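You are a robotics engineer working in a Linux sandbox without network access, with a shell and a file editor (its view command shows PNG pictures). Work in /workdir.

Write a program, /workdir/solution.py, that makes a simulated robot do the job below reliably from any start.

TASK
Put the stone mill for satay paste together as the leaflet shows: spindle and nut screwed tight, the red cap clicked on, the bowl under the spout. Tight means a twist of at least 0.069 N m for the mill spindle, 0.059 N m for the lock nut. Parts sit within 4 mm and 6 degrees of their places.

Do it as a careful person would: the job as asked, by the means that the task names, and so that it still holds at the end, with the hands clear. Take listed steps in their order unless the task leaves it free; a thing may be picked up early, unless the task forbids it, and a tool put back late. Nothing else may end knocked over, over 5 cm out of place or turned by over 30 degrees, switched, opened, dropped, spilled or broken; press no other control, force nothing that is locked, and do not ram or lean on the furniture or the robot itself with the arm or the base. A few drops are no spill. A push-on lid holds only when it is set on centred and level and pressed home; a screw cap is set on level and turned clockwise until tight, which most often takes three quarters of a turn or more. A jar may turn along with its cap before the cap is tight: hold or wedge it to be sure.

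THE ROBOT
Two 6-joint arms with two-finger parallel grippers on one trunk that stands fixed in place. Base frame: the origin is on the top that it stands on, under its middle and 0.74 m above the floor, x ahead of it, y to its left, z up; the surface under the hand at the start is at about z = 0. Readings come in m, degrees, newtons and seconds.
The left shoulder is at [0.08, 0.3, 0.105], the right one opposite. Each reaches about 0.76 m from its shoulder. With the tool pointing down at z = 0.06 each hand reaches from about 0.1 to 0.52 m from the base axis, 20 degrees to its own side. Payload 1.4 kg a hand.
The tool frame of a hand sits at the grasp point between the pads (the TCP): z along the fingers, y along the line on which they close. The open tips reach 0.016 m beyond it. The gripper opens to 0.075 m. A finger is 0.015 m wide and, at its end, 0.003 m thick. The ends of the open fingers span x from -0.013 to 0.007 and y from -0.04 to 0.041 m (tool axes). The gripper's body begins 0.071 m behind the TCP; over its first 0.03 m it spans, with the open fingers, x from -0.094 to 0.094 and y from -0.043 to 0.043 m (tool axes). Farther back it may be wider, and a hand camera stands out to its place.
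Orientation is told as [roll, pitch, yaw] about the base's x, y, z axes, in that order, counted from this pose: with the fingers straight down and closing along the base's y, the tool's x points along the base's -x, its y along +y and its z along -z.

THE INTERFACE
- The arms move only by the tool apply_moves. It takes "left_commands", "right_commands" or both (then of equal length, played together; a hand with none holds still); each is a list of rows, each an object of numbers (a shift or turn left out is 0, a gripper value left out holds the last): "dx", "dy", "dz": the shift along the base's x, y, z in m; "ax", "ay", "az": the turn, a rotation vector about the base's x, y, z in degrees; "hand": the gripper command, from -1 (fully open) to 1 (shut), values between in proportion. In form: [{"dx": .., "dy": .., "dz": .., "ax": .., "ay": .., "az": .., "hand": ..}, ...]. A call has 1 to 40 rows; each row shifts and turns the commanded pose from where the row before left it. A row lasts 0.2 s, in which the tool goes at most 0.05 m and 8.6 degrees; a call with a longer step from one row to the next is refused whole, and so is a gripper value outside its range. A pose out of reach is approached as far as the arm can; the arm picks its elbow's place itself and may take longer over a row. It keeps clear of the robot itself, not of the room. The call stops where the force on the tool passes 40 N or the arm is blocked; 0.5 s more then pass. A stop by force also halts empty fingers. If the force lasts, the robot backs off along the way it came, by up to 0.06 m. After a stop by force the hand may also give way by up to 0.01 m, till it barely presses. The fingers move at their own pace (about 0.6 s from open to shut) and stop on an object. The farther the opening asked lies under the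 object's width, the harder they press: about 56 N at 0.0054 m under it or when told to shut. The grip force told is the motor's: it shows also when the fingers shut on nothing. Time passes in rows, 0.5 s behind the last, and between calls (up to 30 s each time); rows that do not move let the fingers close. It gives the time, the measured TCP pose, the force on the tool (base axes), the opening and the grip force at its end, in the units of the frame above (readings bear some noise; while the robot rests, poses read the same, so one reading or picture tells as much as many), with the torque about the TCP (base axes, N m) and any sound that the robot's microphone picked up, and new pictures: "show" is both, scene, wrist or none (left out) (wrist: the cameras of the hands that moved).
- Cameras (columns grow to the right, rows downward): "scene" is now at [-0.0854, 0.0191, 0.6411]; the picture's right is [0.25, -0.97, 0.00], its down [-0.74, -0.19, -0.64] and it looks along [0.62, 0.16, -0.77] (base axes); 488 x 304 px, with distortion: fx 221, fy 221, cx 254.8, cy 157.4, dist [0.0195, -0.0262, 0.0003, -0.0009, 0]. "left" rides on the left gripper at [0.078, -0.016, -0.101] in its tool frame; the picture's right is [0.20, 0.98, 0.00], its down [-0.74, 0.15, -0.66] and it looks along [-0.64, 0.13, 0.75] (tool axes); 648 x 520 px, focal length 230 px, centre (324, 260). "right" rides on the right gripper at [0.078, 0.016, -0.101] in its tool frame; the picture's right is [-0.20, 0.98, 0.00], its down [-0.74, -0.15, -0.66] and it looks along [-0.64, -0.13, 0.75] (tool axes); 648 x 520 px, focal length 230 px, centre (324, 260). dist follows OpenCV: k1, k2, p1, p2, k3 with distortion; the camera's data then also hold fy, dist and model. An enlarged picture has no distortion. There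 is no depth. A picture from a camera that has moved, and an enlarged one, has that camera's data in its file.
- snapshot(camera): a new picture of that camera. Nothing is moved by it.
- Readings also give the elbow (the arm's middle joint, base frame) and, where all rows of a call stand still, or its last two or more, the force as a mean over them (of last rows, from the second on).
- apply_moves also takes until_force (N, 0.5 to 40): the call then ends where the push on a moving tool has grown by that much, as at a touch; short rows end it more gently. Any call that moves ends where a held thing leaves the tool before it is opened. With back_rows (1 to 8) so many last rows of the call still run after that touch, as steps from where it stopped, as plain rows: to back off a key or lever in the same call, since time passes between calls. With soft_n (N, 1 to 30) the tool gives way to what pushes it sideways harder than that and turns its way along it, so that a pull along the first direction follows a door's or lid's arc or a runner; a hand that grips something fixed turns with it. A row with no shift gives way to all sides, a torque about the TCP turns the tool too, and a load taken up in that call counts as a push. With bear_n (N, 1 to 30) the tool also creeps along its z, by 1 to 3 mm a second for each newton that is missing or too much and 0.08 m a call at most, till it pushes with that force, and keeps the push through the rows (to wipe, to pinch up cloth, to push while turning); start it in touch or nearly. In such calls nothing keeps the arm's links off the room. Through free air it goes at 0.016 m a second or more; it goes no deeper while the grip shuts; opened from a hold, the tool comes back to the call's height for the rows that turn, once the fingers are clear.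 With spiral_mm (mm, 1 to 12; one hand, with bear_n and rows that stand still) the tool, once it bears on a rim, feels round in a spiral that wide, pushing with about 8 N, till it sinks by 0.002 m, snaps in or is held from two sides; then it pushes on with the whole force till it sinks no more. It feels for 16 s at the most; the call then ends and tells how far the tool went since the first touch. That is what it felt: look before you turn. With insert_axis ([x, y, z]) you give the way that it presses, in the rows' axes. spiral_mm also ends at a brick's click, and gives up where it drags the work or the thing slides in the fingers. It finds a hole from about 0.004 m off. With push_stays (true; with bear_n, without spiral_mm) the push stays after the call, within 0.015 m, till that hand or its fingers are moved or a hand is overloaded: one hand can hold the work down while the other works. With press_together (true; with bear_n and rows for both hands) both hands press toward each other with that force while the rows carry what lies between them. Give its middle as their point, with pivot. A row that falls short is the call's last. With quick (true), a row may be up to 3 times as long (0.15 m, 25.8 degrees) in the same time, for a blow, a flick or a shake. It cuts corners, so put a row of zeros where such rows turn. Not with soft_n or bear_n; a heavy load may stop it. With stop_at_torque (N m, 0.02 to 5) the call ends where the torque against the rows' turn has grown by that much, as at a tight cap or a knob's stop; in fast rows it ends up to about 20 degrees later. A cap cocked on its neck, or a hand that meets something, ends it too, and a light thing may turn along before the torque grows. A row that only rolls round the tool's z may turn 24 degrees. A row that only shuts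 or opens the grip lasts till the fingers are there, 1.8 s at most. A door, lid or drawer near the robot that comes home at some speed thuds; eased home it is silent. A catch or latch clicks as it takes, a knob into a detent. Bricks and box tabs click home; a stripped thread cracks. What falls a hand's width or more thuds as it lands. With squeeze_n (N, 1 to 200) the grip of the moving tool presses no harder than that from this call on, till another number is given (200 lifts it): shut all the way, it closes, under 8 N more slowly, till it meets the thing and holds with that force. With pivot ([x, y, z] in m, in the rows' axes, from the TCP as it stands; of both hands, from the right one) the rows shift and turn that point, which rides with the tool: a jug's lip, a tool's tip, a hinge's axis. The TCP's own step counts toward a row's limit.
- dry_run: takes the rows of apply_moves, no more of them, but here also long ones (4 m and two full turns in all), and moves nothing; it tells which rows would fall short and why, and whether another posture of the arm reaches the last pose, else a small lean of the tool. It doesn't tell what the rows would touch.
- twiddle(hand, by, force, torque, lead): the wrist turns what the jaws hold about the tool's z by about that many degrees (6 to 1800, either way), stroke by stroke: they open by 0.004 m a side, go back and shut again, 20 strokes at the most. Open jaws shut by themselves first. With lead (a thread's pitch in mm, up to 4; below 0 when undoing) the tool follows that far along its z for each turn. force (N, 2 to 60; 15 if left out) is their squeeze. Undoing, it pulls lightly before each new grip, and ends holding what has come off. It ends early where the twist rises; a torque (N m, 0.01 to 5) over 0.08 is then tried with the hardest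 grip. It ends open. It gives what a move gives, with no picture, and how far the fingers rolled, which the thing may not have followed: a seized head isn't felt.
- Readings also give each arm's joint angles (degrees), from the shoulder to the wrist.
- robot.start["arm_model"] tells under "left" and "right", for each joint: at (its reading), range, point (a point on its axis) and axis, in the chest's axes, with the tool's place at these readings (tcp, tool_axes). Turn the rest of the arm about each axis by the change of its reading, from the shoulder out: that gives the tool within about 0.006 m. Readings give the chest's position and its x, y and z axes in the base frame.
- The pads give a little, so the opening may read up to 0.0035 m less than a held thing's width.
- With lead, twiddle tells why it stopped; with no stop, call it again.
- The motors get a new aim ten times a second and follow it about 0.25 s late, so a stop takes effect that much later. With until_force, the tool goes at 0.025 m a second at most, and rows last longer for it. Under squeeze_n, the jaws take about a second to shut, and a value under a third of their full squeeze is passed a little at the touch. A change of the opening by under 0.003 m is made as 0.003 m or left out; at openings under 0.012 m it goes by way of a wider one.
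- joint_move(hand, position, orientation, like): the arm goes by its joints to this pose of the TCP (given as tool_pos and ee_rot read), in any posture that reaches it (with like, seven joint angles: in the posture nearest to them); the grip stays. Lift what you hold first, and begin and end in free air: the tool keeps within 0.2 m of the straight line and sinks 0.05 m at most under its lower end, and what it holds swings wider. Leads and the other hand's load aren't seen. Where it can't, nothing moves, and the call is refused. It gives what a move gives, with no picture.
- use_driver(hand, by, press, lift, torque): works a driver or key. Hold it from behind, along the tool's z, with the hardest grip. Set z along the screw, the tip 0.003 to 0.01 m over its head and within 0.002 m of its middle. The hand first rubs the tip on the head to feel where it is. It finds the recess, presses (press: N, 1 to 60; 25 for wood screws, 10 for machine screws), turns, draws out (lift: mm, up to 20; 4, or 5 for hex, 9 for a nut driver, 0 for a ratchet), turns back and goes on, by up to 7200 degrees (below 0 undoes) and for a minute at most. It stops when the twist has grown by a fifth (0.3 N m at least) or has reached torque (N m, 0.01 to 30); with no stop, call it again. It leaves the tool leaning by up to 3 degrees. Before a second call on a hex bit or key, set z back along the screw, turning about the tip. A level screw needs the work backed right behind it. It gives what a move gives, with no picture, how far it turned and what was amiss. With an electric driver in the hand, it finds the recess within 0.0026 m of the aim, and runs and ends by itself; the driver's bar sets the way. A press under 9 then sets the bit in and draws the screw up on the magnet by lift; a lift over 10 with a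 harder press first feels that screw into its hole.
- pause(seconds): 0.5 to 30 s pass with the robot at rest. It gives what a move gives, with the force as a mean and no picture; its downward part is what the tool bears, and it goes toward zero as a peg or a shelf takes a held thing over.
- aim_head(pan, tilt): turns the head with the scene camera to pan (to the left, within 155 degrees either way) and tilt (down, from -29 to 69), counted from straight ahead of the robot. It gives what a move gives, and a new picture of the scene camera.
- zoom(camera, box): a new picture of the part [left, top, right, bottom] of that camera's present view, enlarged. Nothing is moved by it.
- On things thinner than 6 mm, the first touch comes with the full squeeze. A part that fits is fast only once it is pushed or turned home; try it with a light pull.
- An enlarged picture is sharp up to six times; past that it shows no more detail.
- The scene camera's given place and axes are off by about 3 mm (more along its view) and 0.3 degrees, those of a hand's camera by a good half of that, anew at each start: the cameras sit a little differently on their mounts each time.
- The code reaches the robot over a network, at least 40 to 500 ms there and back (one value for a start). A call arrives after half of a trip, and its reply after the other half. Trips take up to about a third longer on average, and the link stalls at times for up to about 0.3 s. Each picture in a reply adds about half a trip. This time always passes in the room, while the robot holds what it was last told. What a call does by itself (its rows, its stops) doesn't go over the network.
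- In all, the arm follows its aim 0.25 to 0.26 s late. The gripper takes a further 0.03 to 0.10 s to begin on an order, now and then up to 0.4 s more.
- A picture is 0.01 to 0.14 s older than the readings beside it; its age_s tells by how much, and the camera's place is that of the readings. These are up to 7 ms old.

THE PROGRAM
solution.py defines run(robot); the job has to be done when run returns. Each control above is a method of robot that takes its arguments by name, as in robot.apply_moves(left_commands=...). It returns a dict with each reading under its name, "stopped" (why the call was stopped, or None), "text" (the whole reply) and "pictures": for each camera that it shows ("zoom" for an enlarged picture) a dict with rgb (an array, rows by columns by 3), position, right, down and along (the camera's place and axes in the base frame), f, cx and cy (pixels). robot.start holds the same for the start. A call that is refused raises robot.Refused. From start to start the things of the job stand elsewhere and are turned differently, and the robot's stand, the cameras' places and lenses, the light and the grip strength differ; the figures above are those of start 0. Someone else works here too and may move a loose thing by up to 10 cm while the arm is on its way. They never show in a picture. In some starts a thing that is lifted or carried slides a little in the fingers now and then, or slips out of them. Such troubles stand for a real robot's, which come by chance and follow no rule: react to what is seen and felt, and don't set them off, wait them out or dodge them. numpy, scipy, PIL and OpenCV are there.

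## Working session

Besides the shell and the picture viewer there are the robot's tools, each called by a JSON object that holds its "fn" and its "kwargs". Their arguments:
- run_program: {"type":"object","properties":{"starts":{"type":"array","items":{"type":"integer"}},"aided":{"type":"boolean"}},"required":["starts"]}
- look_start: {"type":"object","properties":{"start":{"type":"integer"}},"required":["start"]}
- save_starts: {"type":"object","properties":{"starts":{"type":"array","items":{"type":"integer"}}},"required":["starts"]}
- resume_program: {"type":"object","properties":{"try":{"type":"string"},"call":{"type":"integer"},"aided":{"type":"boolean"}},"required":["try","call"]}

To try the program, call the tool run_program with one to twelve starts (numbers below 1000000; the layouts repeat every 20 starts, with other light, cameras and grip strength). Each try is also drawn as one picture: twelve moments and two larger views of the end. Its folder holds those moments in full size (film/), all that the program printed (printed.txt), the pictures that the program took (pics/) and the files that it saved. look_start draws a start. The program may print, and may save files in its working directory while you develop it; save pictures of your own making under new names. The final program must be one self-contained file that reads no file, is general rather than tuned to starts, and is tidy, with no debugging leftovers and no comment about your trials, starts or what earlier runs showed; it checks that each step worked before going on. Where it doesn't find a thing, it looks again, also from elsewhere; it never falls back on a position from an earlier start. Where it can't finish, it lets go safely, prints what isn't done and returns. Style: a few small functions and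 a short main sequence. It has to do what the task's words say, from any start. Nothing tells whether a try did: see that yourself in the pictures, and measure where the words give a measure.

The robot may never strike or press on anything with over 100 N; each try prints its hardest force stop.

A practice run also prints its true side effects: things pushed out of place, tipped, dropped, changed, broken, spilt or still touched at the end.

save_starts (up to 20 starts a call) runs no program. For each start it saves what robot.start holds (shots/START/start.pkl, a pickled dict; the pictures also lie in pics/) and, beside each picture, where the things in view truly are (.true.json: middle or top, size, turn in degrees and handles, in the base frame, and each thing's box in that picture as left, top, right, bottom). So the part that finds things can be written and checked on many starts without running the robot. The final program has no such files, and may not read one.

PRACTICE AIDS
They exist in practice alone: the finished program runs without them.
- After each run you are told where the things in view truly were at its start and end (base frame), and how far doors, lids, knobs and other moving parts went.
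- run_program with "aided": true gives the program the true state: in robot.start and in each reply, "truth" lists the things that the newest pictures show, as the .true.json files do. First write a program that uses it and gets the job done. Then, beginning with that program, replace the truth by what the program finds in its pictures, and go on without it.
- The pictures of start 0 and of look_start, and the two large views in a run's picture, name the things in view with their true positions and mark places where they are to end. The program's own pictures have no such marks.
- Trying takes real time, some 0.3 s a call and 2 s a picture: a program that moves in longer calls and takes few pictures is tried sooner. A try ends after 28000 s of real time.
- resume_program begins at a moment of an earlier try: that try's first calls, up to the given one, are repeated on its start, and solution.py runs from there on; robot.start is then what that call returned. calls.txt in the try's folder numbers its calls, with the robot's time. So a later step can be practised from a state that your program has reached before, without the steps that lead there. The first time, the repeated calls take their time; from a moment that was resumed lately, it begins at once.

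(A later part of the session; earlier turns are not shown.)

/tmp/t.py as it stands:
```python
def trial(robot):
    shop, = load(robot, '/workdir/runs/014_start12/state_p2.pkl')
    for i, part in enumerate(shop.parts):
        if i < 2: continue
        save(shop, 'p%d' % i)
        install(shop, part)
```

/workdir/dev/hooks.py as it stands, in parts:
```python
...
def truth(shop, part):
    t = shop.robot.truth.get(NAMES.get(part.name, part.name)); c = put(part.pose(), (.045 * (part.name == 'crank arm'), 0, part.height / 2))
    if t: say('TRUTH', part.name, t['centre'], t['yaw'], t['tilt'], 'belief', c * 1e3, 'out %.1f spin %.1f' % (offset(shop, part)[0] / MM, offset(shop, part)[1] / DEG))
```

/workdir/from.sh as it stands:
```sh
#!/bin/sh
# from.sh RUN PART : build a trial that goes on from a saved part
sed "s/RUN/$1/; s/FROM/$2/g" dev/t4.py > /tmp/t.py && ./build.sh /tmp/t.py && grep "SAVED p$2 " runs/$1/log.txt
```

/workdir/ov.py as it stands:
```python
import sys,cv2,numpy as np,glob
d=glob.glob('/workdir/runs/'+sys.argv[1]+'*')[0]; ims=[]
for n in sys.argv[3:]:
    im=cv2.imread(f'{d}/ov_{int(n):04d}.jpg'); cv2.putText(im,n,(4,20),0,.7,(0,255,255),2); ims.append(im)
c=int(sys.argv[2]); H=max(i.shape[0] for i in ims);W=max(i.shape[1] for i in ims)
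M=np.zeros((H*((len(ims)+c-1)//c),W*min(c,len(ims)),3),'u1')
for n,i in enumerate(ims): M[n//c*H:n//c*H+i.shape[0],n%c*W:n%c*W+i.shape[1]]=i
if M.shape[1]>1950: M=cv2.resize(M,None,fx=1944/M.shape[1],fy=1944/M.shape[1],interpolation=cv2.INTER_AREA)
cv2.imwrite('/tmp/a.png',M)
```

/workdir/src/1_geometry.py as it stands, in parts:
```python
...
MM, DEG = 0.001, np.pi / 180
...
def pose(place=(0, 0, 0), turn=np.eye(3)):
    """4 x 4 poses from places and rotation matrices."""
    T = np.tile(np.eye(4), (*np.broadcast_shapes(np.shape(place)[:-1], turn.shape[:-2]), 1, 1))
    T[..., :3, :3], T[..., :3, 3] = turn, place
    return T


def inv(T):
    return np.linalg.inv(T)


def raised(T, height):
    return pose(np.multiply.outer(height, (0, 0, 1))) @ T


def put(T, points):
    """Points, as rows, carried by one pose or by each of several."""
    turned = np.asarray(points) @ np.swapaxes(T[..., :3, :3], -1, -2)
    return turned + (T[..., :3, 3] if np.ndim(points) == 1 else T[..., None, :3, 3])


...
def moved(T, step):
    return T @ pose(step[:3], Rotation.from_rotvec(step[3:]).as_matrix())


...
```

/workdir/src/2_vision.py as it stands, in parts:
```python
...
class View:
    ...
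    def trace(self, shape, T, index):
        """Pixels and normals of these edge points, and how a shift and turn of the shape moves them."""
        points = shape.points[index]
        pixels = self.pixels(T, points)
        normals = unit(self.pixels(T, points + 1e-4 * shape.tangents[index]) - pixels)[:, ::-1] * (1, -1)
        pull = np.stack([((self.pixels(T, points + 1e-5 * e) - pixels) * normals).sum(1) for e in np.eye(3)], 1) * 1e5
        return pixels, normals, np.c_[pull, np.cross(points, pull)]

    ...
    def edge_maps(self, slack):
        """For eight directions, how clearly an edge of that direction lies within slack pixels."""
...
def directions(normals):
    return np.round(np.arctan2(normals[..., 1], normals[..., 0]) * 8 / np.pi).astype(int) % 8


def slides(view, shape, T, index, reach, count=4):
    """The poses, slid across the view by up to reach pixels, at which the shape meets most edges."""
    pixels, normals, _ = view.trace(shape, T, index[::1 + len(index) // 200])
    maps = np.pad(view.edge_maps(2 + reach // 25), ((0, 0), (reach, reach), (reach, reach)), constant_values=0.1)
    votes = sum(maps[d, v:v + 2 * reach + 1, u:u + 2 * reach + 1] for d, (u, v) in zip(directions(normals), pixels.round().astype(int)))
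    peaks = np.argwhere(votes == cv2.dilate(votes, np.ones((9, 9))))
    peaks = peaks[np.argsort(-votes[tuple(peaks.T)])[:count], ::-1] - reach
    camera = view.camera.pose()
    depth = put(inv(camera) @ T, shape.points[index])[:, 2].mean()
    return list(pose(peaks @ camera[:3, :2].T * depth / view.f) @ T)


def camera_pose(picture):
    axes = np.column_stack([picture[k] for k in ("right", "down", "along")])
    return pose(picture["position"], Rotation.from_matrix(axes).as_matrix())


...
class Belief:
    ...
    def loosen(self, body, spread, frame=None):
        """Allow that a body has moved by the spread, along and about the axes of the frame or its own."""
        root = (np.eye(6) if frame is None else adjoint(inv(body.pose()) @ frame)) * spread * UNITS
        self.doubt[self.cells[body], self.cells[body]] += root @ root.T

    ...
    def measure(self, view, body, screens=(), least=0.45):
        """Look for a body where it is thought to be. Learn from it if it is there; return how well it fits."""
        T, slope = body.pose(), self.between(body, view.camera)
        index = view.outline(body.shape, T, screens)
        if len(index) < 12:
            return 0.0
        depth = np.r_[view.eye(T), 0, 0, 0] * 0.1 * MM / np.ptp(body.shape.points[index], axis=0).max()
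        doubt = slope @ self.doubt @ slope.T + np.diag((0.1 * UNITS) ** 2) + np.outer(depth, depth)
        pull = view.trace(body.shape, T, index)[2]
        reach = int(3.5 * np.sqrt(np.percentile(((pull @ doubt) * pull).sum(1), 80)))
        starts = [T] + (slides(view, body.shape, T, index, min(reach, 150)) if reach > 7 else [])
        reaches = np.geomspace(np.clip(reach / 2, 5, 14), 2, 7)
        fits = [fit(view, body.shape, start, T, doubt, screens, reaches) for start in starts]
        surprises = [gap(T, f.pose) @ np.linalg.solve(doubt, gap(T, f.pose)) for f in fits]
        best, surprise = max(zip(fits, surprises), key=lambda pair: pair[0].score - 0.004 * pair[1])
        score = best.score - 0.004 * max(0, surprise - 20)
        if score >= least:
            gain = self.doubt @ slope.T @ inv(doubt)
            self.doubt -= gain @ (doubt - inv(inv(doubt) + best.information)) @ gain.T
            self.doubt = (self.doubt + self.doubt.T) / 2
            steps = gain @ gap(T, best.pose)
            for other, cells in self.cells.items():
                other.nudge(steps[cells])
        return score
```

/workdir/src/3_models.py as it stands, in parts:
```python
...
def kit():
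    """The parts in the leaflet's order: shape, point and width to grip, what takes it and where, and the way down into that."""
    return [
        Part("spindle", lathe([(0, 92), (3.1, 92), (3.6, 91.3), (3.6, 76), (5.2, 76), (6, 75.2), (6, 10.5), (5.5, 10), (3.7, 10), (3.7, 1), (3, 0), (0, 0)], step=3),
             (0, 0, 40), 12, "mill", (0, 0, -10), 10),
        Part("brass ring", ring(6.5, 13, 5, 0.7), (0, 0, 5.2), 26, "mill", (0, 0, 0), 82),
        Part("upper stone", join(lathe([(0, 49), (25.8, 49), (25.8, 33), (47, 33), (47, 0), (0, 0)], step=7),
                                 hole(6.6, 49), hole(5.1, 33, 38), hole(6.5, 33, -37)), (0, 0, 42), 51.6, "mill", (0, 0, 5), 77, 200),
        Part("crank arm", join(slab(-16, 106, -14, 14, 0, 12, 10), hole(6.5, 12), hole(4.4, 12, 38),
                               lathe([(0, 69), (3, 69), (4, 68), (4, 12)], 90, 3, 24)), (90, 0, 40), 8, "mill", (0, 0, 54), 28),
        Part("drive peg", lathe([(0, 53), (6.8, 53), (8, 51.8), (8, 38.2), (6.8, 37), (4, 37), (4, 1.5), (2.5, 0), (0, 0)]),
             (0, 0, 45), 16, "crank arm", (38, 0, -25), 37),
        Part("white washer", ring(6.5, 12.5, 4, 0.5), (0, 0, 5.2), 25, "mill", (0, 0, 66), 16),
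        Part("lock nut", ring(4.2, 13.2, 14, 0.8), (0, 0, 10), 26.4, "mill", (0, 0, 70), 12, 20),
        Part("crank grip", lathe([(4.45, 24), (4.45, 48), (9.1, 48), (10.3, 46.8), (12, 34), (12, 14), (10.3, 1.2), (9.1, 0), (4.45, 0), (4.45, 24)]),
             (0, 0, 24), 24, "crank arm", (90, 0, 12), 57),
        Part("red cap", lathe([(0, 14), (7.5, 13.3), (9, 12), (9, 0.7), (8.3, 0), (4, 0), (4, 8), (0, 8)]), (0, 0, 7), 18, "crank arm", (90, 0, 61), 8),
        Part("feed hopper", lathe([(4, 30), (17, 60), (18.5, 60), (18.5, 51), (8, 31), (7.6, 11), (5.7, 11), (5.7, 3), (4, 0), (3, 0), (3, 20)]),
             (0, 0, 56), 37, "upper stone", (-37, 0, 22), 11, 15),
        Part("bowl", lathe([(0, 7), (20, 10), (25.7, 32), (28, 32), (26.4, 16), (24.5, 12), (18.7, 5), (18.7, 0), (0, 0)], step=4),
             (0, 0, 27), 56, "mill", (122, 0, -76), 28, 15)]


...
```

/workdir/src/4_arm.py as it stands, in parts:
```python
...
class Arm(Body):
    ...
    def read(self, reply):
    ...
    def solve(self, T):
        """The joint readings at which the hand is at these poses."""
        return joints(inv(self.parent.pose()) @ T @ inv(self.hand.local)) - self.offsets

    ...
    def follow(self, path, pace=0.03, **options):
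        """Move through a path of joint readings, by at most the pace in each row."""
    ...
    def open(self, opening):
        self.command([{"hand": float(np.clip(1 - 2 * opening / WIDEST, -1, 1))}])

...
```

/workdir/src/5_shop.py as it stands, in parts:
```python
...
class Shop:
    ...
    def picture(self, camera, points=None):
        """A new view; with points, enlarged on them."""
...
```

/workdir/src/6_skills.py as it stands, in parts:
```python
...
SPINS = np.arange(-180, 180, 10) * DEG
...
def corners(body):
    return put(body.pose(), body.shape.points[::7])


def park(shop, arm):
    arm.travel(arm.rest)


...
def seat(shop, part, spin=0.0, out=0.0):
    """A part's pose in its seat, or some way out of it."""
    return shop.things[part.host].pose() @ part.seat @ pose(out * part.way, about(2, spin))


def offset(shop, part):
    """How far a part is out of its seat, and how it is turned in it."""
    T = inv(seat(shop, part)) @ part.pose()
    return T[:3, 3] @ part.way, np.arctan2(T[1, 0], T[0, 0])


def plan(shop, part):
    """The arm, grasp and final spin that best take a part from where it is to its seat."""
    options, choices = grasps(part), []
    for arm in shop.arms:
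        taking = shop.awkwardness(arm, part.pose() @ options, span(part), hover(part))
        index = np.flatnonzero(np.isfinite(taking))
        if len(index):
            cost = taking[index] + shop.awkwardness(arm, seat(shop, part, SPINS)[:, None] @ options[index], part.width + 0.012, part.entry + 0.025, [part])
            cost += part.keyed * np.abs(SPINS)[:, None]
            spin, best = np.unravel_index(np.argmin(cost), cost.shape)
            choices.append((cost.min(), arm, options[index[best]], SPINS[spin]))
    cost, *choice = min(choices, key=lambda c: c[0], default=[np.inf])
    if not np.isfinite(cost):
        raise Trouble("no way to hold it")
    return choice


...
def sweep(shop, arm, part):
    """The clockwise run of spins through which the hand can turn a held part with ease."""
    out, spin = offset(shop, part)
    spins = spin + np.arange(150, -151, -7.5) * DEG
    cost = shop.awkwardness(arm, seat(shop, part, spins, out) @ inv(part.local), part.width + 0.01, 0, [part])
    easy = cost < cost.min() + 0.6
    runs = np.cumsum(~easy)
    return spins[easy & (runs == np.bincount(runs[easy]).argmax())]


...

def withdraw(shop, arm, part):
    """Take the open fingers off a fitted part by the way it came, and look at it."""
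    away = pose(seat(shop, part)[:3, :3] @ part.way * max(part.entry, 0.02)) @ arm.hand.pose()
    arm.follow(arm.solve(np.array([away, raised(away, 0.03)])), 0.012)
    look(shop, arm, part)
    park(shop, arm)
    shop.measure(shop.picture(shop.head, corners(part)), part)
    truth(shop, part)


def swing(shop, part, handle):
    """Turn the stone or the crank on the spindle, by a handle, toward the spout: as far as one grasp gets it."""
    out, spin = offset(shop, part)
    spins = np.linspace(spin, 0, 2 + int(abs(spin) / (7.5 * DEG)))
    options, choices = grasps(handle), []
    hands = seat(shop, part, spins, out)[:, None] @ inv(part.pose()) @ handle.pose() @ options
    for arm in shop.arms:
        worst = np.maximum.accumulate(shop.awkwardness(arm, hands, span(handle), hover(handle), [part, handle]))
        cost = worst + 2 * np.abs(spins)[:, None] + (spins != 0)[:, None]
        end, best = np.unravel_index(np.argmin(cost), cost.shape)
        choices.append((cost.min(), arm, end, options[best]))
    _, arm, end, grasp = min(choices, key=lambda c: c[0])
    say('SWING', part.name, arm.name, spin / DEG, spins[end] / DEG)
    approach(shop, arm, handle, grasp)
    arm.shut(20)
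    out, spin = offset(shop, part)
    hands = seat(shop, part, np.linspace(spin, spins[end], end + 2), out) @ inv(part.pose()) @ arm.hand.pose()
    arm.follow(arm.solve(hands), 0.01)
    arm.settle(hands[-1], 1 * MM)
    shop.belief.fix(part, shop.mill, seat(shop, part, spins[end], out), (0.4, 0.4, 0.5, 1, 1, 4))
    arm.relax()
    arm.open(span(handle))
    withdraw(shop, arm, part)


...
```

```bash
cd /workdir && python3 ov.py 016_start12 3 38 61 128 144 150 152
```

```text
(no output)
```

View /tmp/a.png

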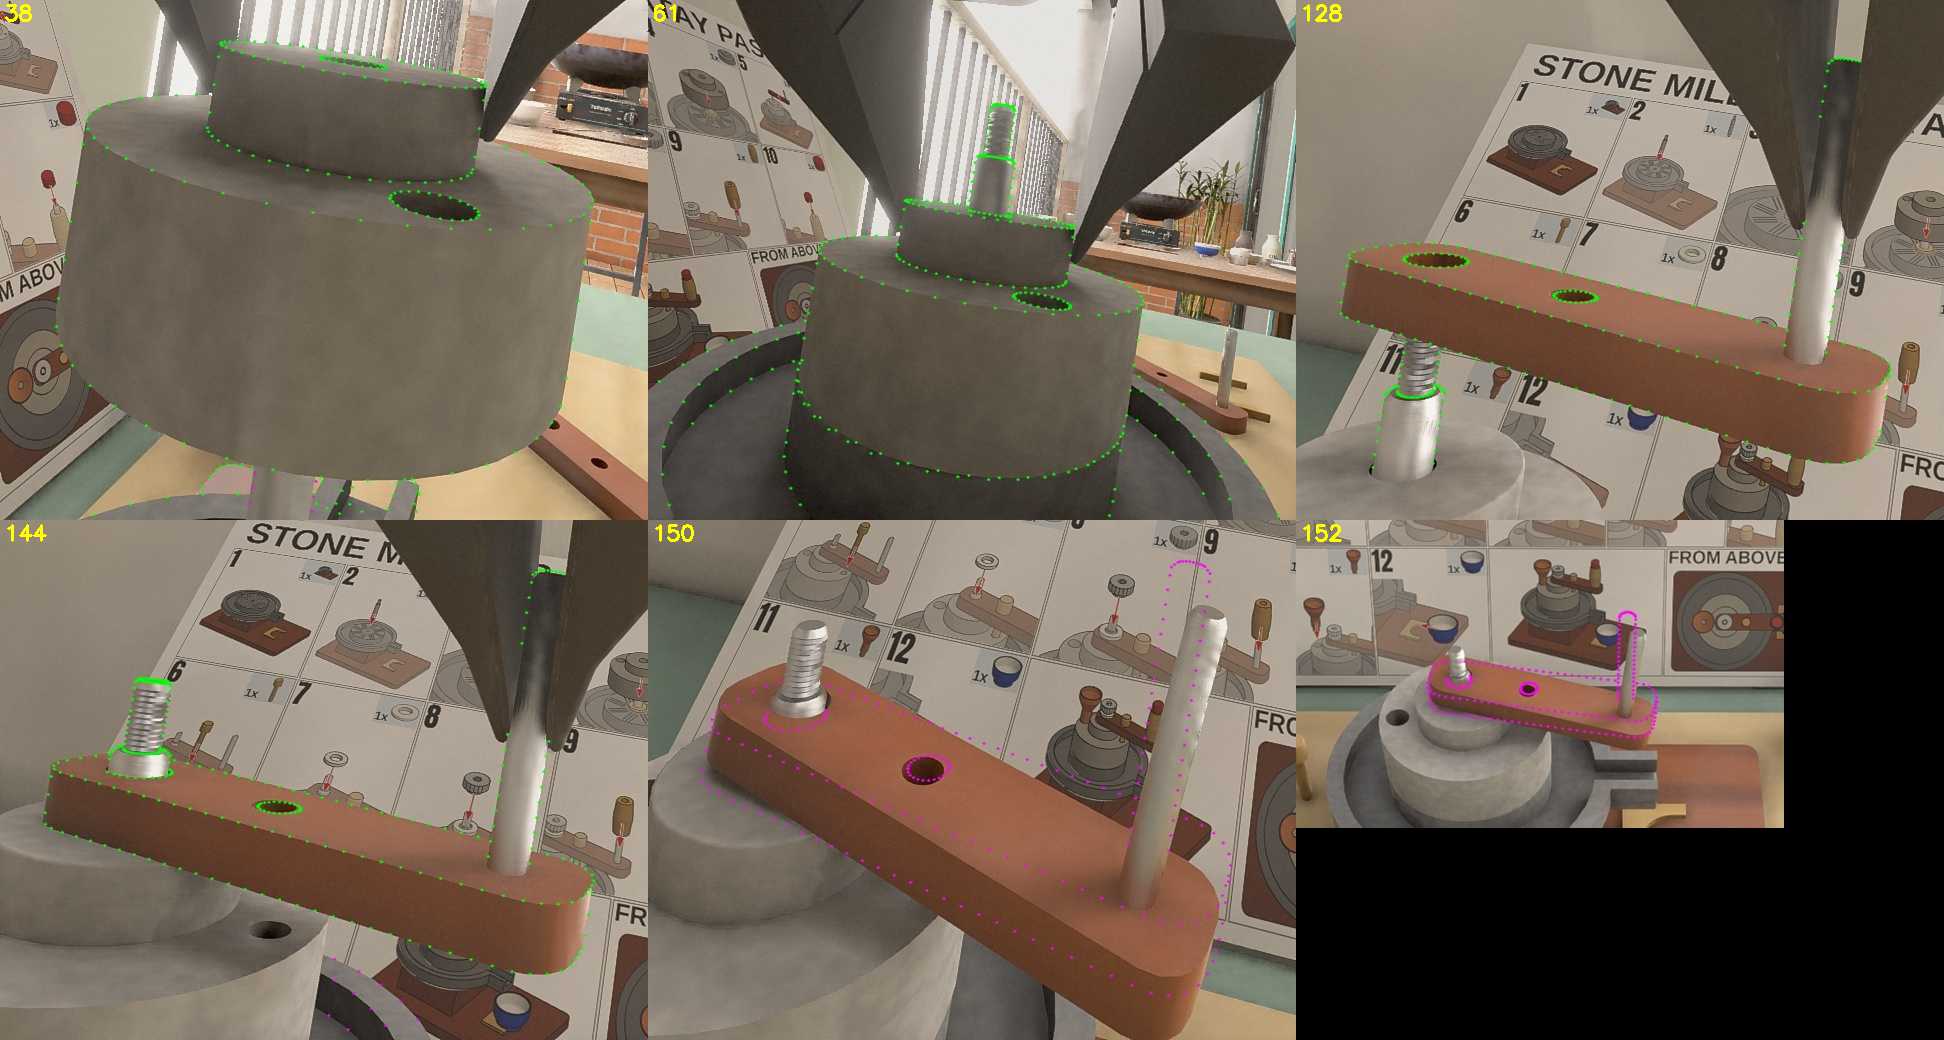

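```bash
cd /workdir
python3 - <<'E'
p='/workdir/src/2_vision.py'; s=open(p).read()
a=s.index('def slides('); b=s.index('def camera_pose(')
s=s[:a]+'''def guesses(view, shape, T, doubt, index, reach, count=5):
    """The poses, among those that the doubt allows, at which the shape meets most edges."""
    index, slack = index[::1 + len(index) // 150], 2 + reach // 25
    steps = np.r_[[np.zeros(6)], np.random.default_rng(0).multivariate_normal(np.zeros(6), doubt, 300)]
    poses = moved(T, steps[np.argsort(((steps @ inv(doubt)) * steps).sum(1))])
    pixels = view.pixels(poses, shape.points[index])
    shifts = pixels.mean(1) - pixels[0].mean(0)
    pixels -= shifts[:, None]
    margin = 2 * reach + 1
    maps = np.pad(view.edge_maps(slack), ((0, 0), (margin, margin), (margin, margin)), constant_values=0.1)
    camera = view.camera.pose()
    scale = put(inv(camera) @ T, shape.points[index])[:, 2].mean() / view.f
    found, tried = [], np.zeros(len(poses), bool)
    for _ in range(25):
        k = np.argmin(tried)
        tried |= np.linalg.norm(pixels - pixels[k], axis=2).mean(1) < slack
        origins = (pixels[k].round().astype(int) + margin - reach).clip(0, view.size + margin - 1)
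        votes = sum(maps[d, v:v + margin, u:u + margin] for d, (u, v) in zip(directions(view.trace(shape, poses[k], index)[1]), origins))
        for v, u in np.argwhere((votes == cv2.dilate(votes, np.ones((9, 9)))) & (votes > 0.7 * votes.max())):
            found.append((votes[v, u], camera[:3, :2] @ ((u - reach, v - reach) - shifts[k]) * scale, k))
        if tried.all():
            break
    return [pose(shift) @ poses[k] for _, shift, k in sorted(found, key=lambda f: -f[0])[:count]]


'''+s[b:]
s=s.replace("(slides(view, body.shape, T, index, min(reach, 150)) if reach > 7 else [])","(guesses(view, body.shape, T, doubt, index, min(reach, 120)) if reach > 7 else [])")
open(p,'w').write(s)
p='/workdir/src/1_geometry.py'; s=open(p).read()
s=s.replace("return T @ pose(step[:3], Rotation.from_rotvec(step[3:]).as_matrix())","return T @ pose(step[..., :3], Rotation.from_rotvec(step[..., 3:]).as_matrix())")
open(p,'w').write(s)
p='/workdir/src/3_models.py'; s=open(p).read()
s=s.replace('(0, 0, 5), 77, 200)','(0, 0, 0.5), 81.5, 200)').replace('(0, 0, 54), 28)','(0, 0, 49.5), 32.5)').replace('(0, 0, 66), 16)','(0, 0, 61.5), 20.5)').replace('(0, 0, 70), 12, 20)','(0, 0, 66), 16, 20)')
open(p,'w').write(s)
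p='/workdir/src/6_skills.py'; s=open(p).read()
a=s.index('def withdraw('); b=s.index('def swing(')
s=s[:a]+'''def inspect(shop, camera, part):
    """Look at a fitted part, and at the stone and the crank, which any touch may have turned or tipped."""
    turning = [other for other in shop.parts if other.keyed and other.parent is shop.mill]
    view = shop.picture(camera, np.concatenate([corners(other) for other in [part, *turning]]))
    shop.measure(view, shop.mill)
    return {other: shop.measure(view, other) for other in [*turning, part]}[part]


def withdraw(shop, arm, part):
    """Take the open fingers off a fitted part by the way it came, and look at it."""
    away = pose(seat(shop, part)[:3, :3] @ part.way * max(part.entry, 0.02)) @ arm.hand.pose()
    arm.follow(arm.solve(np.array([away, raised(away, 0.03)])), 0.012)
    for other in shop.parts:
        if other.keyed and other.parent is shop.mill:
            shop.belief.loosen(other, (0.3, 0.3, 0, 0, 0, 3))
            shop.belief.loosen(other, (0, 0, 0, 0, 4 * (other.name == "crank arm"), 0), other.pose() @ pose((25.8 * MM, 0, 0)))
    shop.measure(shop.picture(arm.camera), shop.mill)
    inspect(shop, arm.camera, part)
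    park(shop, arm)
    inspect(shop, shop.head, part)
    for other in shop.parts:
        if other is part or other.keyed and other.parent is shop.mill: truth(shop, other)


'''+s[b:]
s=s.replace("seat(shop, part, spins, out)[:, None] @ inv(part.pose())","seat(shop, part, spins)[:, None] @ inv(part.pose())").replace("    out, spin = offset(shop, part)\n    spins = np.linspace(spin, 0,","    spin = offset(shop, part)[1]\n    spins = np.linspace(spin, 0,")
s=s.replace("    out, spin = offset(shop, part)\n    hands = seat(shop, part, np.linspace(spin, spins[end], end + 2), out)","    hands = seat(shop, part, np.linspace(offset(shop, part)[1], spins[end], end + 2))").replace("seat(shop, part, spins[end], out), (0.4, 0.4, 0.5, 1, 1, 4))","seat(shop, part, spins[end]), (0.4, 0.4, 0.3, 0.5, 0.5, 3))")
s=s.replace("cost += part.keyed * np.abs(SPINS)[:, None]","cost += part.keyed * (np.abs(SPINS) + 0.7 * (SPINS != 0))[:, None]")
open(p,'w').write(s)
E
./from.sh 016_start12 3
```

```text
995 solution.py
89 562s SAVED p3 call 418
```

{"fn": "resume_program", "kwargs": {"try": "016_start12", "call": 418, "aided": true}}

```text
start 12: the program ran to its end; ended at 1407 s after 590 calls; force stops 0; side effects: none; picture: runs/017_start12/film.png
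truly, at the start (base frame, m): brass bearing ring middle [0.274, 0.235, 0.019], turned -90.0 degrees; upper millstone middle [0.407, 0.292, 0.034], turned 86.0 degrees; crank arm middle [0.317, -0.204, 0.044], turned 137.0 degrees; drive peg middle [0.463, 0.191, 0.036], turned -110.0 degrees; white washer middle [0.274, 0.17, 0.018], turned -90.0 degrees; crank grip middle [0.538, -0.23, 0.033], turned -24.0 degrees; feed hopper middle [0.431, 0.478, 0.03], turned -41.0 degrees; small blue bowl middle [0.516, -0.161, 0.025], turned 113.0 degrees; lock nut middle [0.145, 0.149, 0.007], turned 54.0 degrees; grip cap middle [0.217, 0.034, 0.016], turned -125.0 degrees; stone mill base middle [0.414, 0.03, 0.054], turned -90.0 degrees; stone mill board middle [0.374, 0.035, 0.014], turned -90.0 degrees; stone mill leaflet middle [0.669, 0.035, 0.133], turned -90.0 degrees
truly, at the end (base frame, m): upper millstone middle [0.414, 0.074, 0.124], turned -88.0 degrees; crank arm middle [0.41, 0.029, 0.182], turned -96.0 degrees; drive peg middle [0.411, 0.038, 0.159], turned -56.0 degrees; white washer middle [0.415, 0.074, 0.163], turned -161.0 degrees; crank grip middle [0.57, 0.057, 0.026], turned 17.0 degrees; feed hopper middle [0.431, 0.478, 0.03], turned -41.0 degrees; small blue bowl middle [0.516, -0.161, 0.025], turned 112.0 degrees; mill spindle middle [0.414, 0.074, 0.135], turned -130.0 degrees; lock nut middle [0.414, 0.074, 0.172], turned 29.0 degrees; grip cap middle [0.217, 0.034, 0.016], turned -125.0 degrees
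Traceback (most recent call last):
  File "solution.py", line 985, in run
    try: trial(robot)
         ~~~~~^^^^^^^
  File "solution.py", line 995, in trial
    install(shop, part)
    ~~~~~~~^^^^^^^^^^^^
  File "solution.py", line 902, in install
    withdraw(shop, arm, part)
    ~~~~~~~~^^^^^^^^^^^^^^^^^
  File "solution.py", line 859, in withdraw
    park(shop, arm)
    ~~~~^^^^^^^^^^^
  File "solution.py", line 642, in park
    arm.travel(arm.rest)
    ~~~~~~~~~~^^^^^^^^^^
  File "solution.py", line 553, in travel
    raise Trouble("the arm was stopped on its way")
<run_path>.Trouble: the arm was stopped on its way
```

```bash
cd /workdir && grep 'PLAN\|SWING\|feed\|TRUTH\|MISS\|SAVED\|pull\|stopped' runs/017_start12/log.txt | grep -v 'mill .* MISS' | sed 's/\(\.[0-9]\)[0-9]\{4,\}/\1/g; s/mv .*Mz//; s/\[.*\] MISS/MISS/; s/; the commanded.*//' | cut -c1-130
```

```text
0 0s SAVED p3 call 418
0 0s PLAN crank arm right 0.0 lean 50 [ 55.41  90.71  67.51  16.65 -47.88 103.59]
23 593s see right f700 spindle 0.00 MISS
28 596s see right f700 spindle 0.00 MISS
30 598s TRUTH crank arm [0.415, 0.029, 0.217] -90.0 0 belief [413.79  30.11 217.33] out 34.1 spin 0.1
31 599s feed 29.0 -5.9 [ 0.22 -0.29  0.   -0.01  0.    0.13]
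32 600s feed 22.5 -5.9 [-0.67 -0.27  0.   -0.    0.38 -0.3 ]
33 602s feed 12.2 -2.5 [-1.33 -0.57  0.    0.07  0.18 -0.17]
34 603s feed -0.0 -2.7 [-0.62 -0.38 -0.    0.04  0.1   0.24]
35 604s feed -0.4 2.2 [-0.44  0.31 -0.    0.39  0.43  0.16]
36 605s feed -0.6 7.2 [-1.52 -0.45 -0.    0.68  0.63  0.15]
37 606s feed -1.2 11.4 [-1.02 -0.04 -0.    0.31  0.72  0.12]
38 607s feed -1.7 15.7 [-1.8  -0.6  -0.    0.25  0.72  0.29]
41 607s TRUTH crank arm [0.415, 0.03, 0.182] -90.0 1 belief [414.46  30.26 182.47] out -0.1 spin 0.3
48 617s TRUTH upper stone [0.413, 0.074, 0.124] -90.0 0 belief [413.2   74.39 123.92] out -0.3 spin 0.3
48 617s TRUTH crank arm [0.415, 0.026, 0.18] -89.0 8 belief [414.5   26.36 180.09] out 3.1 spin 0.4
48 617s SAVED p4 call 466
48 617s PLAN drive peg left -20.0 lean 58 [ -8.08  85.93  60.95  85.18 -18.73  11.7 ]
77 652s see scene f1258 drive peg 0.33 MISS
89 664s TRUTH drive peg [0.414, 0.032, 0.187] -110.0 7 belief [413.91  32.71 186.85] out 38.9 spin -20.1
90 666s feed 36.2 2.5 [-0.29  1.25  0.    0.15 -0.    0.1 ]
91 667s feed 35.0 6.9 [-0.84  1.5   0.    0.89 -0.3   0.1 ]
92 668s feed 28.1 6.0 [-0.95 -0.98  0.    0.39  0.07 -0.  ]
93 669s feed 12.0 4.6 [-0.42 -1.01  0.   -0.6   0.26  0.03]
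94 671s feed 9.5 13.8 [-0.73  2.91  0.    0.98 -0.    0.23]
95 672s feed 9.2 22.3 [-0.34  4.67  0.    1.96 -0.48  0.47]
97 672s see left f700 crank arm 0.35 MISS
98 672s see scene f1258 crank arm 0.22 MISS
98 672s see scene f1258 drive peg 0.32 MISS
98 672s TRUTH drive peg [0.417, 0.036, 0.158] -108.0 7 belief [417.12  36.69 158.4 ] out 10.2 spin -19.6
103 677s see left f390 crank arm 0.32 MISS
105 682s see scene f1258 crank arm 0.22 MISS
105 682s see scene f1258 drive peg 0.15 MISS
105 682s TRUTH upper stone [0.413, 0.074, 0.124] -88.0 0 belief [413.09  74.39 123.91] out -0.3 spin -3.0
105 682s TRUTH crank arm [0.399, 0.029, 0.181] -109.0 7 belief [411.41  23.97 177.97] out 5.4 spin -3.3
105 682s TRUTH drive peg [0.402, 0.038, 0.159] -109.0 7 belief [411.67  36.   155.17] out 8.1 spin -19.6
105 682s SAVED p5 call 523
105 682s PLAN white washer right 40.0 lean 42 [ 71.63  60.36 100.07  61.57 -19.45  25.8 ]
140 723s see right f700 spindle 0.24 MISS
148 732s TRUTH white washer [0.414, 0.075, 0.185] -51.0 1 belief [413.25  75.38 184.87] out 22.2 spin 40.0
149 734s feed 13.5 -4.4 [-1.03 -0.85  0.   -0.72 -0.01  0.04]
150 735s feed 4.2 -0.0 [ 1.32  1.6   0.    0.62 -0.06 -0.2 ]
151 736s feed 3.6 5.6 [-0.99  1.25  0.    1.26 -0.05 -0.04]
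152 738s feed 0.4 8.4 [0.51 0.35 0.   0.56 0.2  0.21]
153 739s feed -0.4 13.5 [ 0.22  0.83 -0.    0.48  0.14  0.31]
155 739s see right f700 spindle 0.34 MISS
155 739s see right f700 white washer 0.00 MISS
156 739s see scene f1259 spindle 0.00 MISS
156 739s see scene f1259 white washer 0.00 MISS
156 739s TRUTH white washer [0.414, 0.075, 0.163] -51.0 1 belief [414.01  75.32 163.3 ] out 0.7 spin 40.3
161 743s see right f421 crank arm 0.26 MISS
163 748s TRUTH upper stone [0.413, 0.074, 0.124] -88.0 0 belief [413.    74.32 123.87] out -0.3 spin 1.2
163 748s TRUTH crank arm [0.398, 0.029, 0.18] -110.0 7 belief [398.94  29.46 180.8 ] out 3.0 spin -20.3
163 748s TRUTH white washer [0.414, 0.073, 0.165] -51.0 7 belief [413.77  73.86 165.19] out 2.5 spin 40.3
163 748s SAVED p6 call 581
163 748s PLAN lock nut right 119.9 lean 42 [ 77.37  72.43  78.89  74.6   12.44 -10.7 ]
182 776s see scene f1259 lock nut 0.33 MISS
192 785s see scene f1259 lock nut 0.19 MISS
202 794s see scene f1259 spindle 0.00 MISS
202 794s see scene f1259 lock nut 0.20 MISS
209 804s TRUTH lock nut [0.414, 0.074, 0.188] 30.0 0 belief [413.32  75.13 189.71] out 17.6 spin 120.1
210 804s feed 16.9 1.1 [ 0.05 -0.67  0.    0.07 -0.36  0.04]
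211 806s feed 10.9 1.1 [ 0.04 -0.21  0.    0.15 -0.16 -0.06]
212 807s feed 8.0 8.6 [ 0.6   1.17  0.    0.45 -0.82  0.02]
213 808s feed 7.7 16.6 [ 0.5   1.59  0.    0.41 -0.99 -0.02]
215 808s see right f700 spindle 0.00 MISS
216 808s see scene f1259 spindle 0.00 MISS
216 808s see scene f1259 lock nut 0.34 MISS
216 808s TRUTH lock nut [0.414, 0.075, 0.18] 28.0 0 belief [413.5   75.23 179.97] out 7.9 spin 120.0
220 818s pull 6.6 7.7
225 824s see right f230 board 0.32 MISS
226 824s TRUTH lock nut [0.414, 0.075, 0.179] -47.0 0 belief [413.76  74.76 184.08] out 12.0 spin 46.1
275 909s see right f230 board 0.32 MISS
276 909s TRUTH lock nut [0.414, 0.074, 0.177] 127.0 0 belief [413.88  74.71 182.49] out 10.4 spin 46.1
309 963s    -0.04 o 0.0 13.2 stopped in row 3 (right hand): the held thing left the tool
314 967s see right f700 lock nut 0.16 MISS
314 967s TRUTH lock nut [0.415, 0.074, 0.177] -97.0 0 belief [414.05  74.65 182.03] out 9.9 spin 46.1
328 987s see right f700 lock nut 0.11 MISS
328 987s TRUTH lock nut [0.414, 0.074, 0.177] -101.0 0 belief [414.07  74.65 182.07] out 10.0 spin 46.1
378 1070s TRUTH lock nut [0.415, 0.074, 0.176] 161.0 0 belief [414.64  74.68 177.53] out 5.4 spin 46.1
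428 1150s TRUTH lock nut [0.415, 0.074, 0.176] 107.0 0 belief [414.77  74.94 174.82] out 2.7 spin 46.1
434 1166s    -0.01 o 0.0 35.5 stopped in row 4 (right hand): the held thing left the tool
440 1181s    -0.01 o 14.6 0.1 stopped in row 5 (right hand): the held thing left the tool
458 1214s TRUTH lock nut [0.415, 0.074, 0.175] 72.0 0 belief [414.77  75.   173.39] out 1.3 spin 46.1
496 1283s TRUTH lock nut [0.414, 0.074, 0.173] 13.0 0 belief [414.64  74.99 169.49] out -2.6 spin 46.1
522 1334s    -0.02 o 25.4 19.3 stopped in row 4 (right hand): the torque grew by the amount asked
527 1337s see right f700 lock nut 0.26 MISS
527 1337s TRUTH lock nut [0.414, 0.074, 0.172] 33.0 0 belief [414.63  74.99 169.5 ] out -2.6 spin 46.1
531 1342s    -0.06 o 25.1 18.0 stopped in row 3 (right hand): the torque grew by the amount asked
536 1345s TRUTH lock nut [0.414, 0.074, 0.172] 29.0 0 belief [414.24  74.9  169.24] out -2.9 spin 46.1
539 1347s see right f308 upper stone 0.37 MISS
539 1347s see right f308 crank arm 0.31 MISS
541 1350s see scene f1258 lock nut 0.27 MISS
541 1350s TRUTH upper stone [0.414, 0.074, 0.124] -88.0 0 belief [413.39  73.98 123.86] out -0.2 spin 1.3
541 1350s TRUTH crank arm [0.409, 0.029, 0.182] -97.0 2 belief [409.91  29.26 182.03] out 0.7 spin -6.8
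541 1350s TRUTH lock nut [0.414, 0.074, 0.172] 29.0 0 belief [414.25  74.91 169.24] out -2.9 spin 46.1
541 1350s SAVED p7 call 959
541 1350s PLAN crank grip right 110.0 lean 42 [ 9.08 72.95 84.18 69.73 -2.12  2.12]
567 1381s see scene f1258 crank grip 0.28 MISS
571 1383s see scene f1258 crank grip 0.28 MISS
578 1392s TRUTH crank grip [0.407, -0.019, 0.241] 13.0 4 belief [407.15 -17.17 240.99] out 58.2 spin 109.8
579 1393s feed 56.7 2.4 [ 0.81 -0.02  0.    0.07 -0.55 -0.18]
580 1394s feed 56.4 8.3 [ 1.78 -0.88  0.    0.4  -1.05 -0.07]
581 1395s feed 55.4 13.7 [ 1.69  0.33  0.    0.44 -1.03 -0.09]
584 1395s TRUTH crank grip [0.407, -0.018, 0.239] 13.0 5 belief [407.73 -16.94 238.05] out 55.3 spin 109.7
589 1400s see right f300 crank grip 0.36 MISS
590 1407s    0.0 o 36.0 0.1 right hand out of reach, approached as far as the arm can: row 20 (row 20: the arm is stretched; short
    raise Trouble("the arm was stopped on its way")
<run_path>.Trouble: the arm was stopped on its way
```

```bash
cd /workdir && awk '$1>=560 && $1<=590' runs/017_start12/log.txt | grep 'see\|590' | grep -v 'see .* mill ' | cut -c1-420 | cut -c1-330 | tail -22; python3 ov.py 017_start12 3 97 168 181 226 570 583
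```

```text
560 1376s see right f598 crank arm 0.60 [-0.79  0.42 -0.86  0.22 -0.97 -1.41] 
560 1376s see right f598 crank grip 0.79 [ 0.5   0.52  0.45 -1.48  3.05 -0.01] 
561 1376s see scene f1258 crank arm 0.55 [0.19 0.04 0.01 0.01 0.03 0.1 ] 
561 1376s see scene f1258 crank grip 0.74 [ 1.42  0.78 -0.06  0.04 -0.03  0.15] 
566 1381s see right f700 crank arm 0.59 [-0.11  0.32 -0.85  0.03  0.28  0.11] 
566 1381s see right f700 crank grip 0.77 [-0.26 -0.16  0.01 -0.32  0.61 -0.  ] 
567 1381s see scene f1258 crank arm 0.60 [ 0.05  0.    0.01  0.    0.02 -0.02] 
567 1381s see scene f1258 crank grip 0.28 [ 0.  0.  0. -0. -0. -0.] MISS
570 1383s see right f700 crank arm 0.54 [ 0.04  0.37 -0.23 -0.02  0.11  0.02] 
570 1383s see right f700 crank grip 0.68 [ 0.04  0.01 -0.12 -0.27  0.53  0.  ] 
571 1383s see scene f1258 crank arm 0.71 [ 0.01  0.02  0.01  0.01  0.03 -0.01] 
571 1383s see scene f1258 crank grip 0.28 [ 0.  0.  0.  0. -0.  0.] MISS
583 1395s see right f700 crank arm 0.60 [ 0.31  0.09  0.33 -0.06  0.01  0.11] 
583 1395s see right f700 crank grip 0.75 [ 0.05  0.07 -0.1  -0.28  0.67 -0.  ] 
584 1395s see scene f1258 crank arm 0.67 [ 0.02  0.02  0.    0.01  0.01 -0.  ] 
584 1395s see scene f1258 crank grip 0.51 [-0.17 -0.06 -0.06 -0.02  0.03 -0.03] 
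589 1400s see right f300 upper stone 0.45 [-0.89  4.3  -2.22 -0.48  0.2   0.14] 
589 1400s see right f300 crank arm 0.40 [ 0.44  0.62  0.44 -0.19  0.13  4.02] 
589 1400s see right f300 crank grip 0.36 [ 0.  0.  0.  0.  0. -0.] MISS
590 1407s   mv r 40 [ -58.09 -386.04  167.34]  p [ 394.8 -130.4  663.9] F [1.1, 0.6, -1.2] Mz 0.0 o 36.0 0.1 right hand out of reach, approached as far as the arm can: row 20 (row 20: the arm is stretched; short by 0.012 m and 1.0 degrees) | stops so far: 1 | stopped in row 21 (right hand): the arm was blocked (hand on something
590 1407s Traceback (most recent call last):[ WARN:0@0.013] global loadsave.cpp:275 findDecoder imread_('/workdir/runs/017_start12/ov_0168.jpg'): can't open/read file: check file path/integrity
Traceback (most recent call last):
  File "/workdir/ov.py", line 5, in <module>
    c=int(sys.argv[2]); H=max(i.shape[0] for i in ims);W=max(i.shape[1] for i in ims)
                          ~~~^^^^^^^^^^^^^^^^^^^^^^^^^
  File "/workdir/ov.py", line 5, in <genexpr>
    c=int(sys.argv[2]); H=max(i.shape[0] for i in ims);W=max(i.shape[1] for i in ims)
                              ^^^^^^^
AttributeError: 'NoneType' object has no attribute 'shape'
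```

View /tmp/a.png

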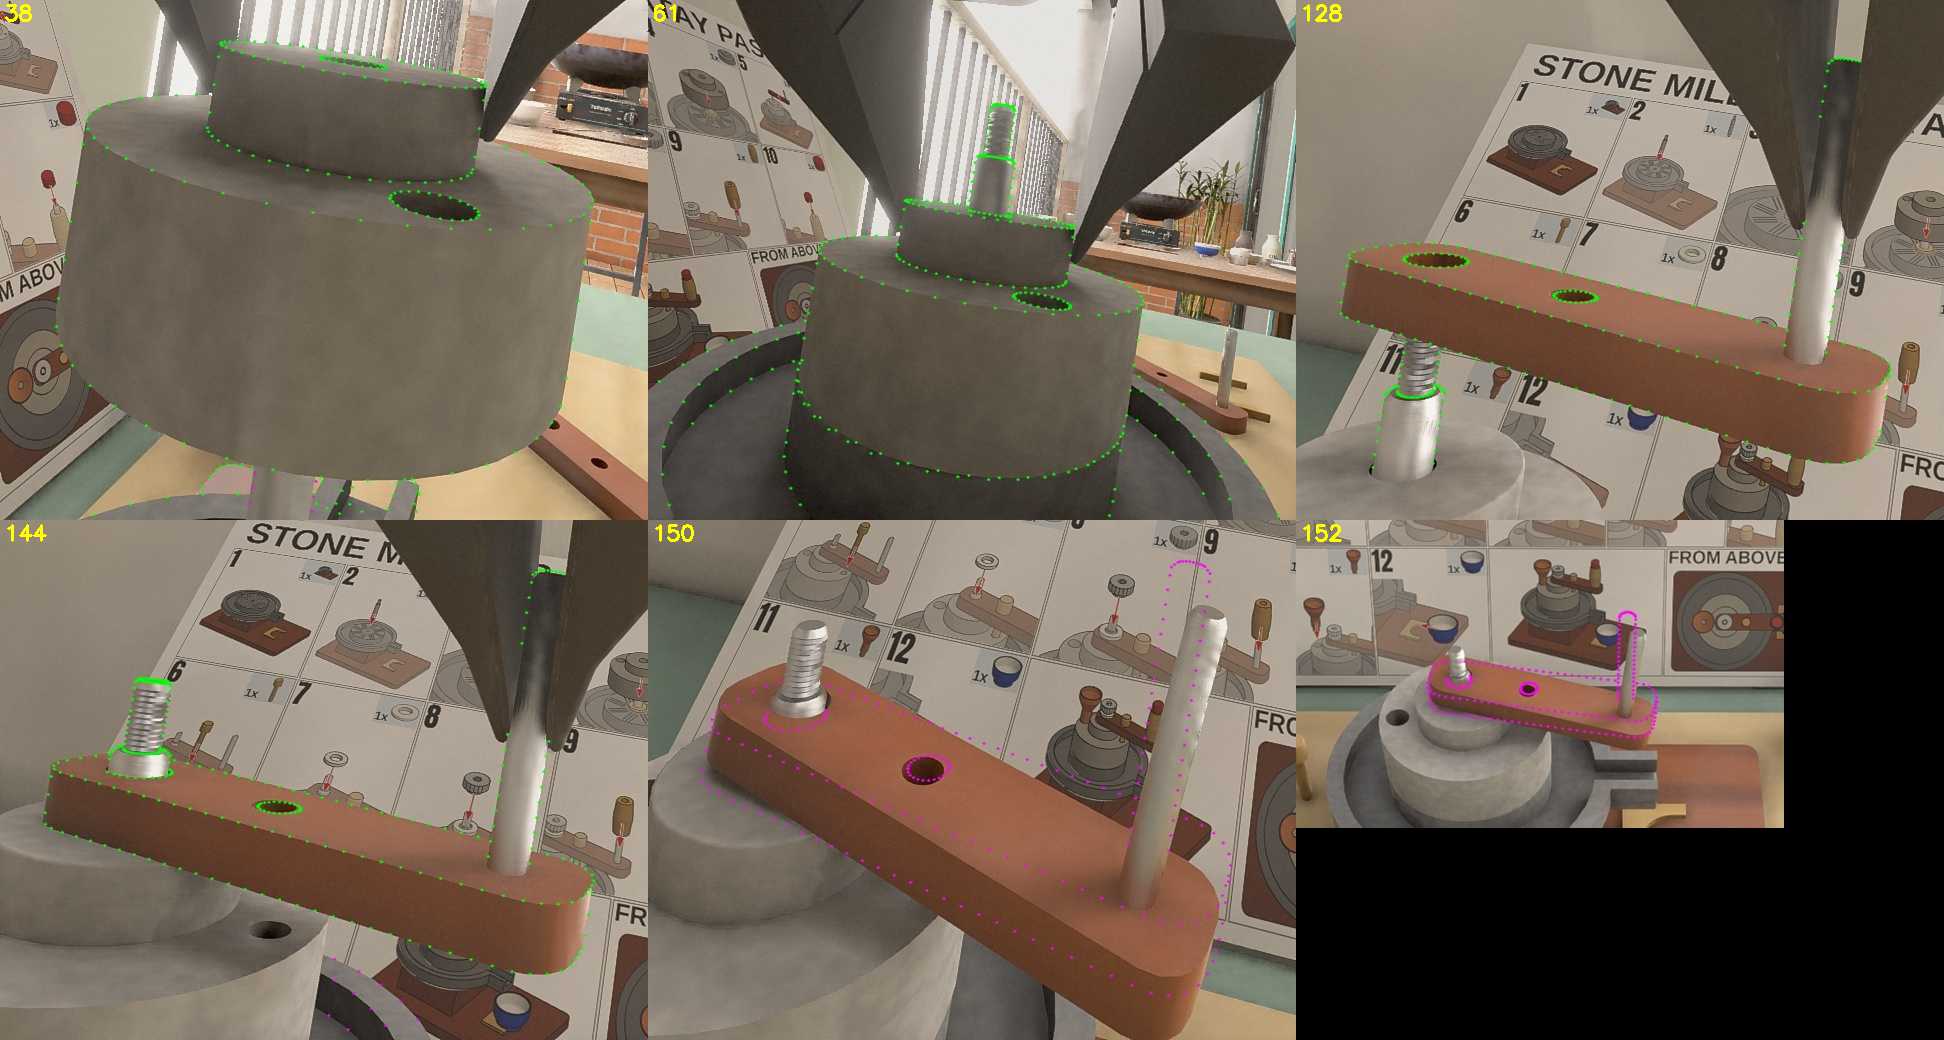

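```bash
cd /workdir && cat > ov.py <<'E'
import sys,cv2,glob,numpy as np
run=glob.glob('/workdir/runs/'+sys.argv[1])[0]; have=sorted(int(f[-8:-4]) for f in glob.glob(run+'/ov_*.jpg')); ims=[]
for n in sys.argv[3:]:
    n=min(have,key=lambda h:abs(h-int(n)-.1)); i=cv2.imread('%s/ov_%04d.jpg'%(run,n))
    if i.shape[1]<600: i=cv2.resize(i,None,fx=648/i.shape[1],fy=648/i.shape[1])
    cv2.putText(i,str(n),(3,22),0,.8,(0,255,255),2); ims.append(i)
c=int(sys.argv[2]); H=max(i.shape[0] for i in ims);W=max(i.shape[1] for i in ims)
M=np.zeros((H*((len(ims)+c-1)//c),W*c,3),'u1')
for n,i in enumerate(ims): M[n//c*H:n//c*H+i.shape[0],n%c*W:n%c*W+i.shape[1]]=i
cv2.imwrite('/tmp/a.png',M)
E
python3 ov.py 017_start12 3 97 172 181 226 570 583
```

```text
(no output)
```

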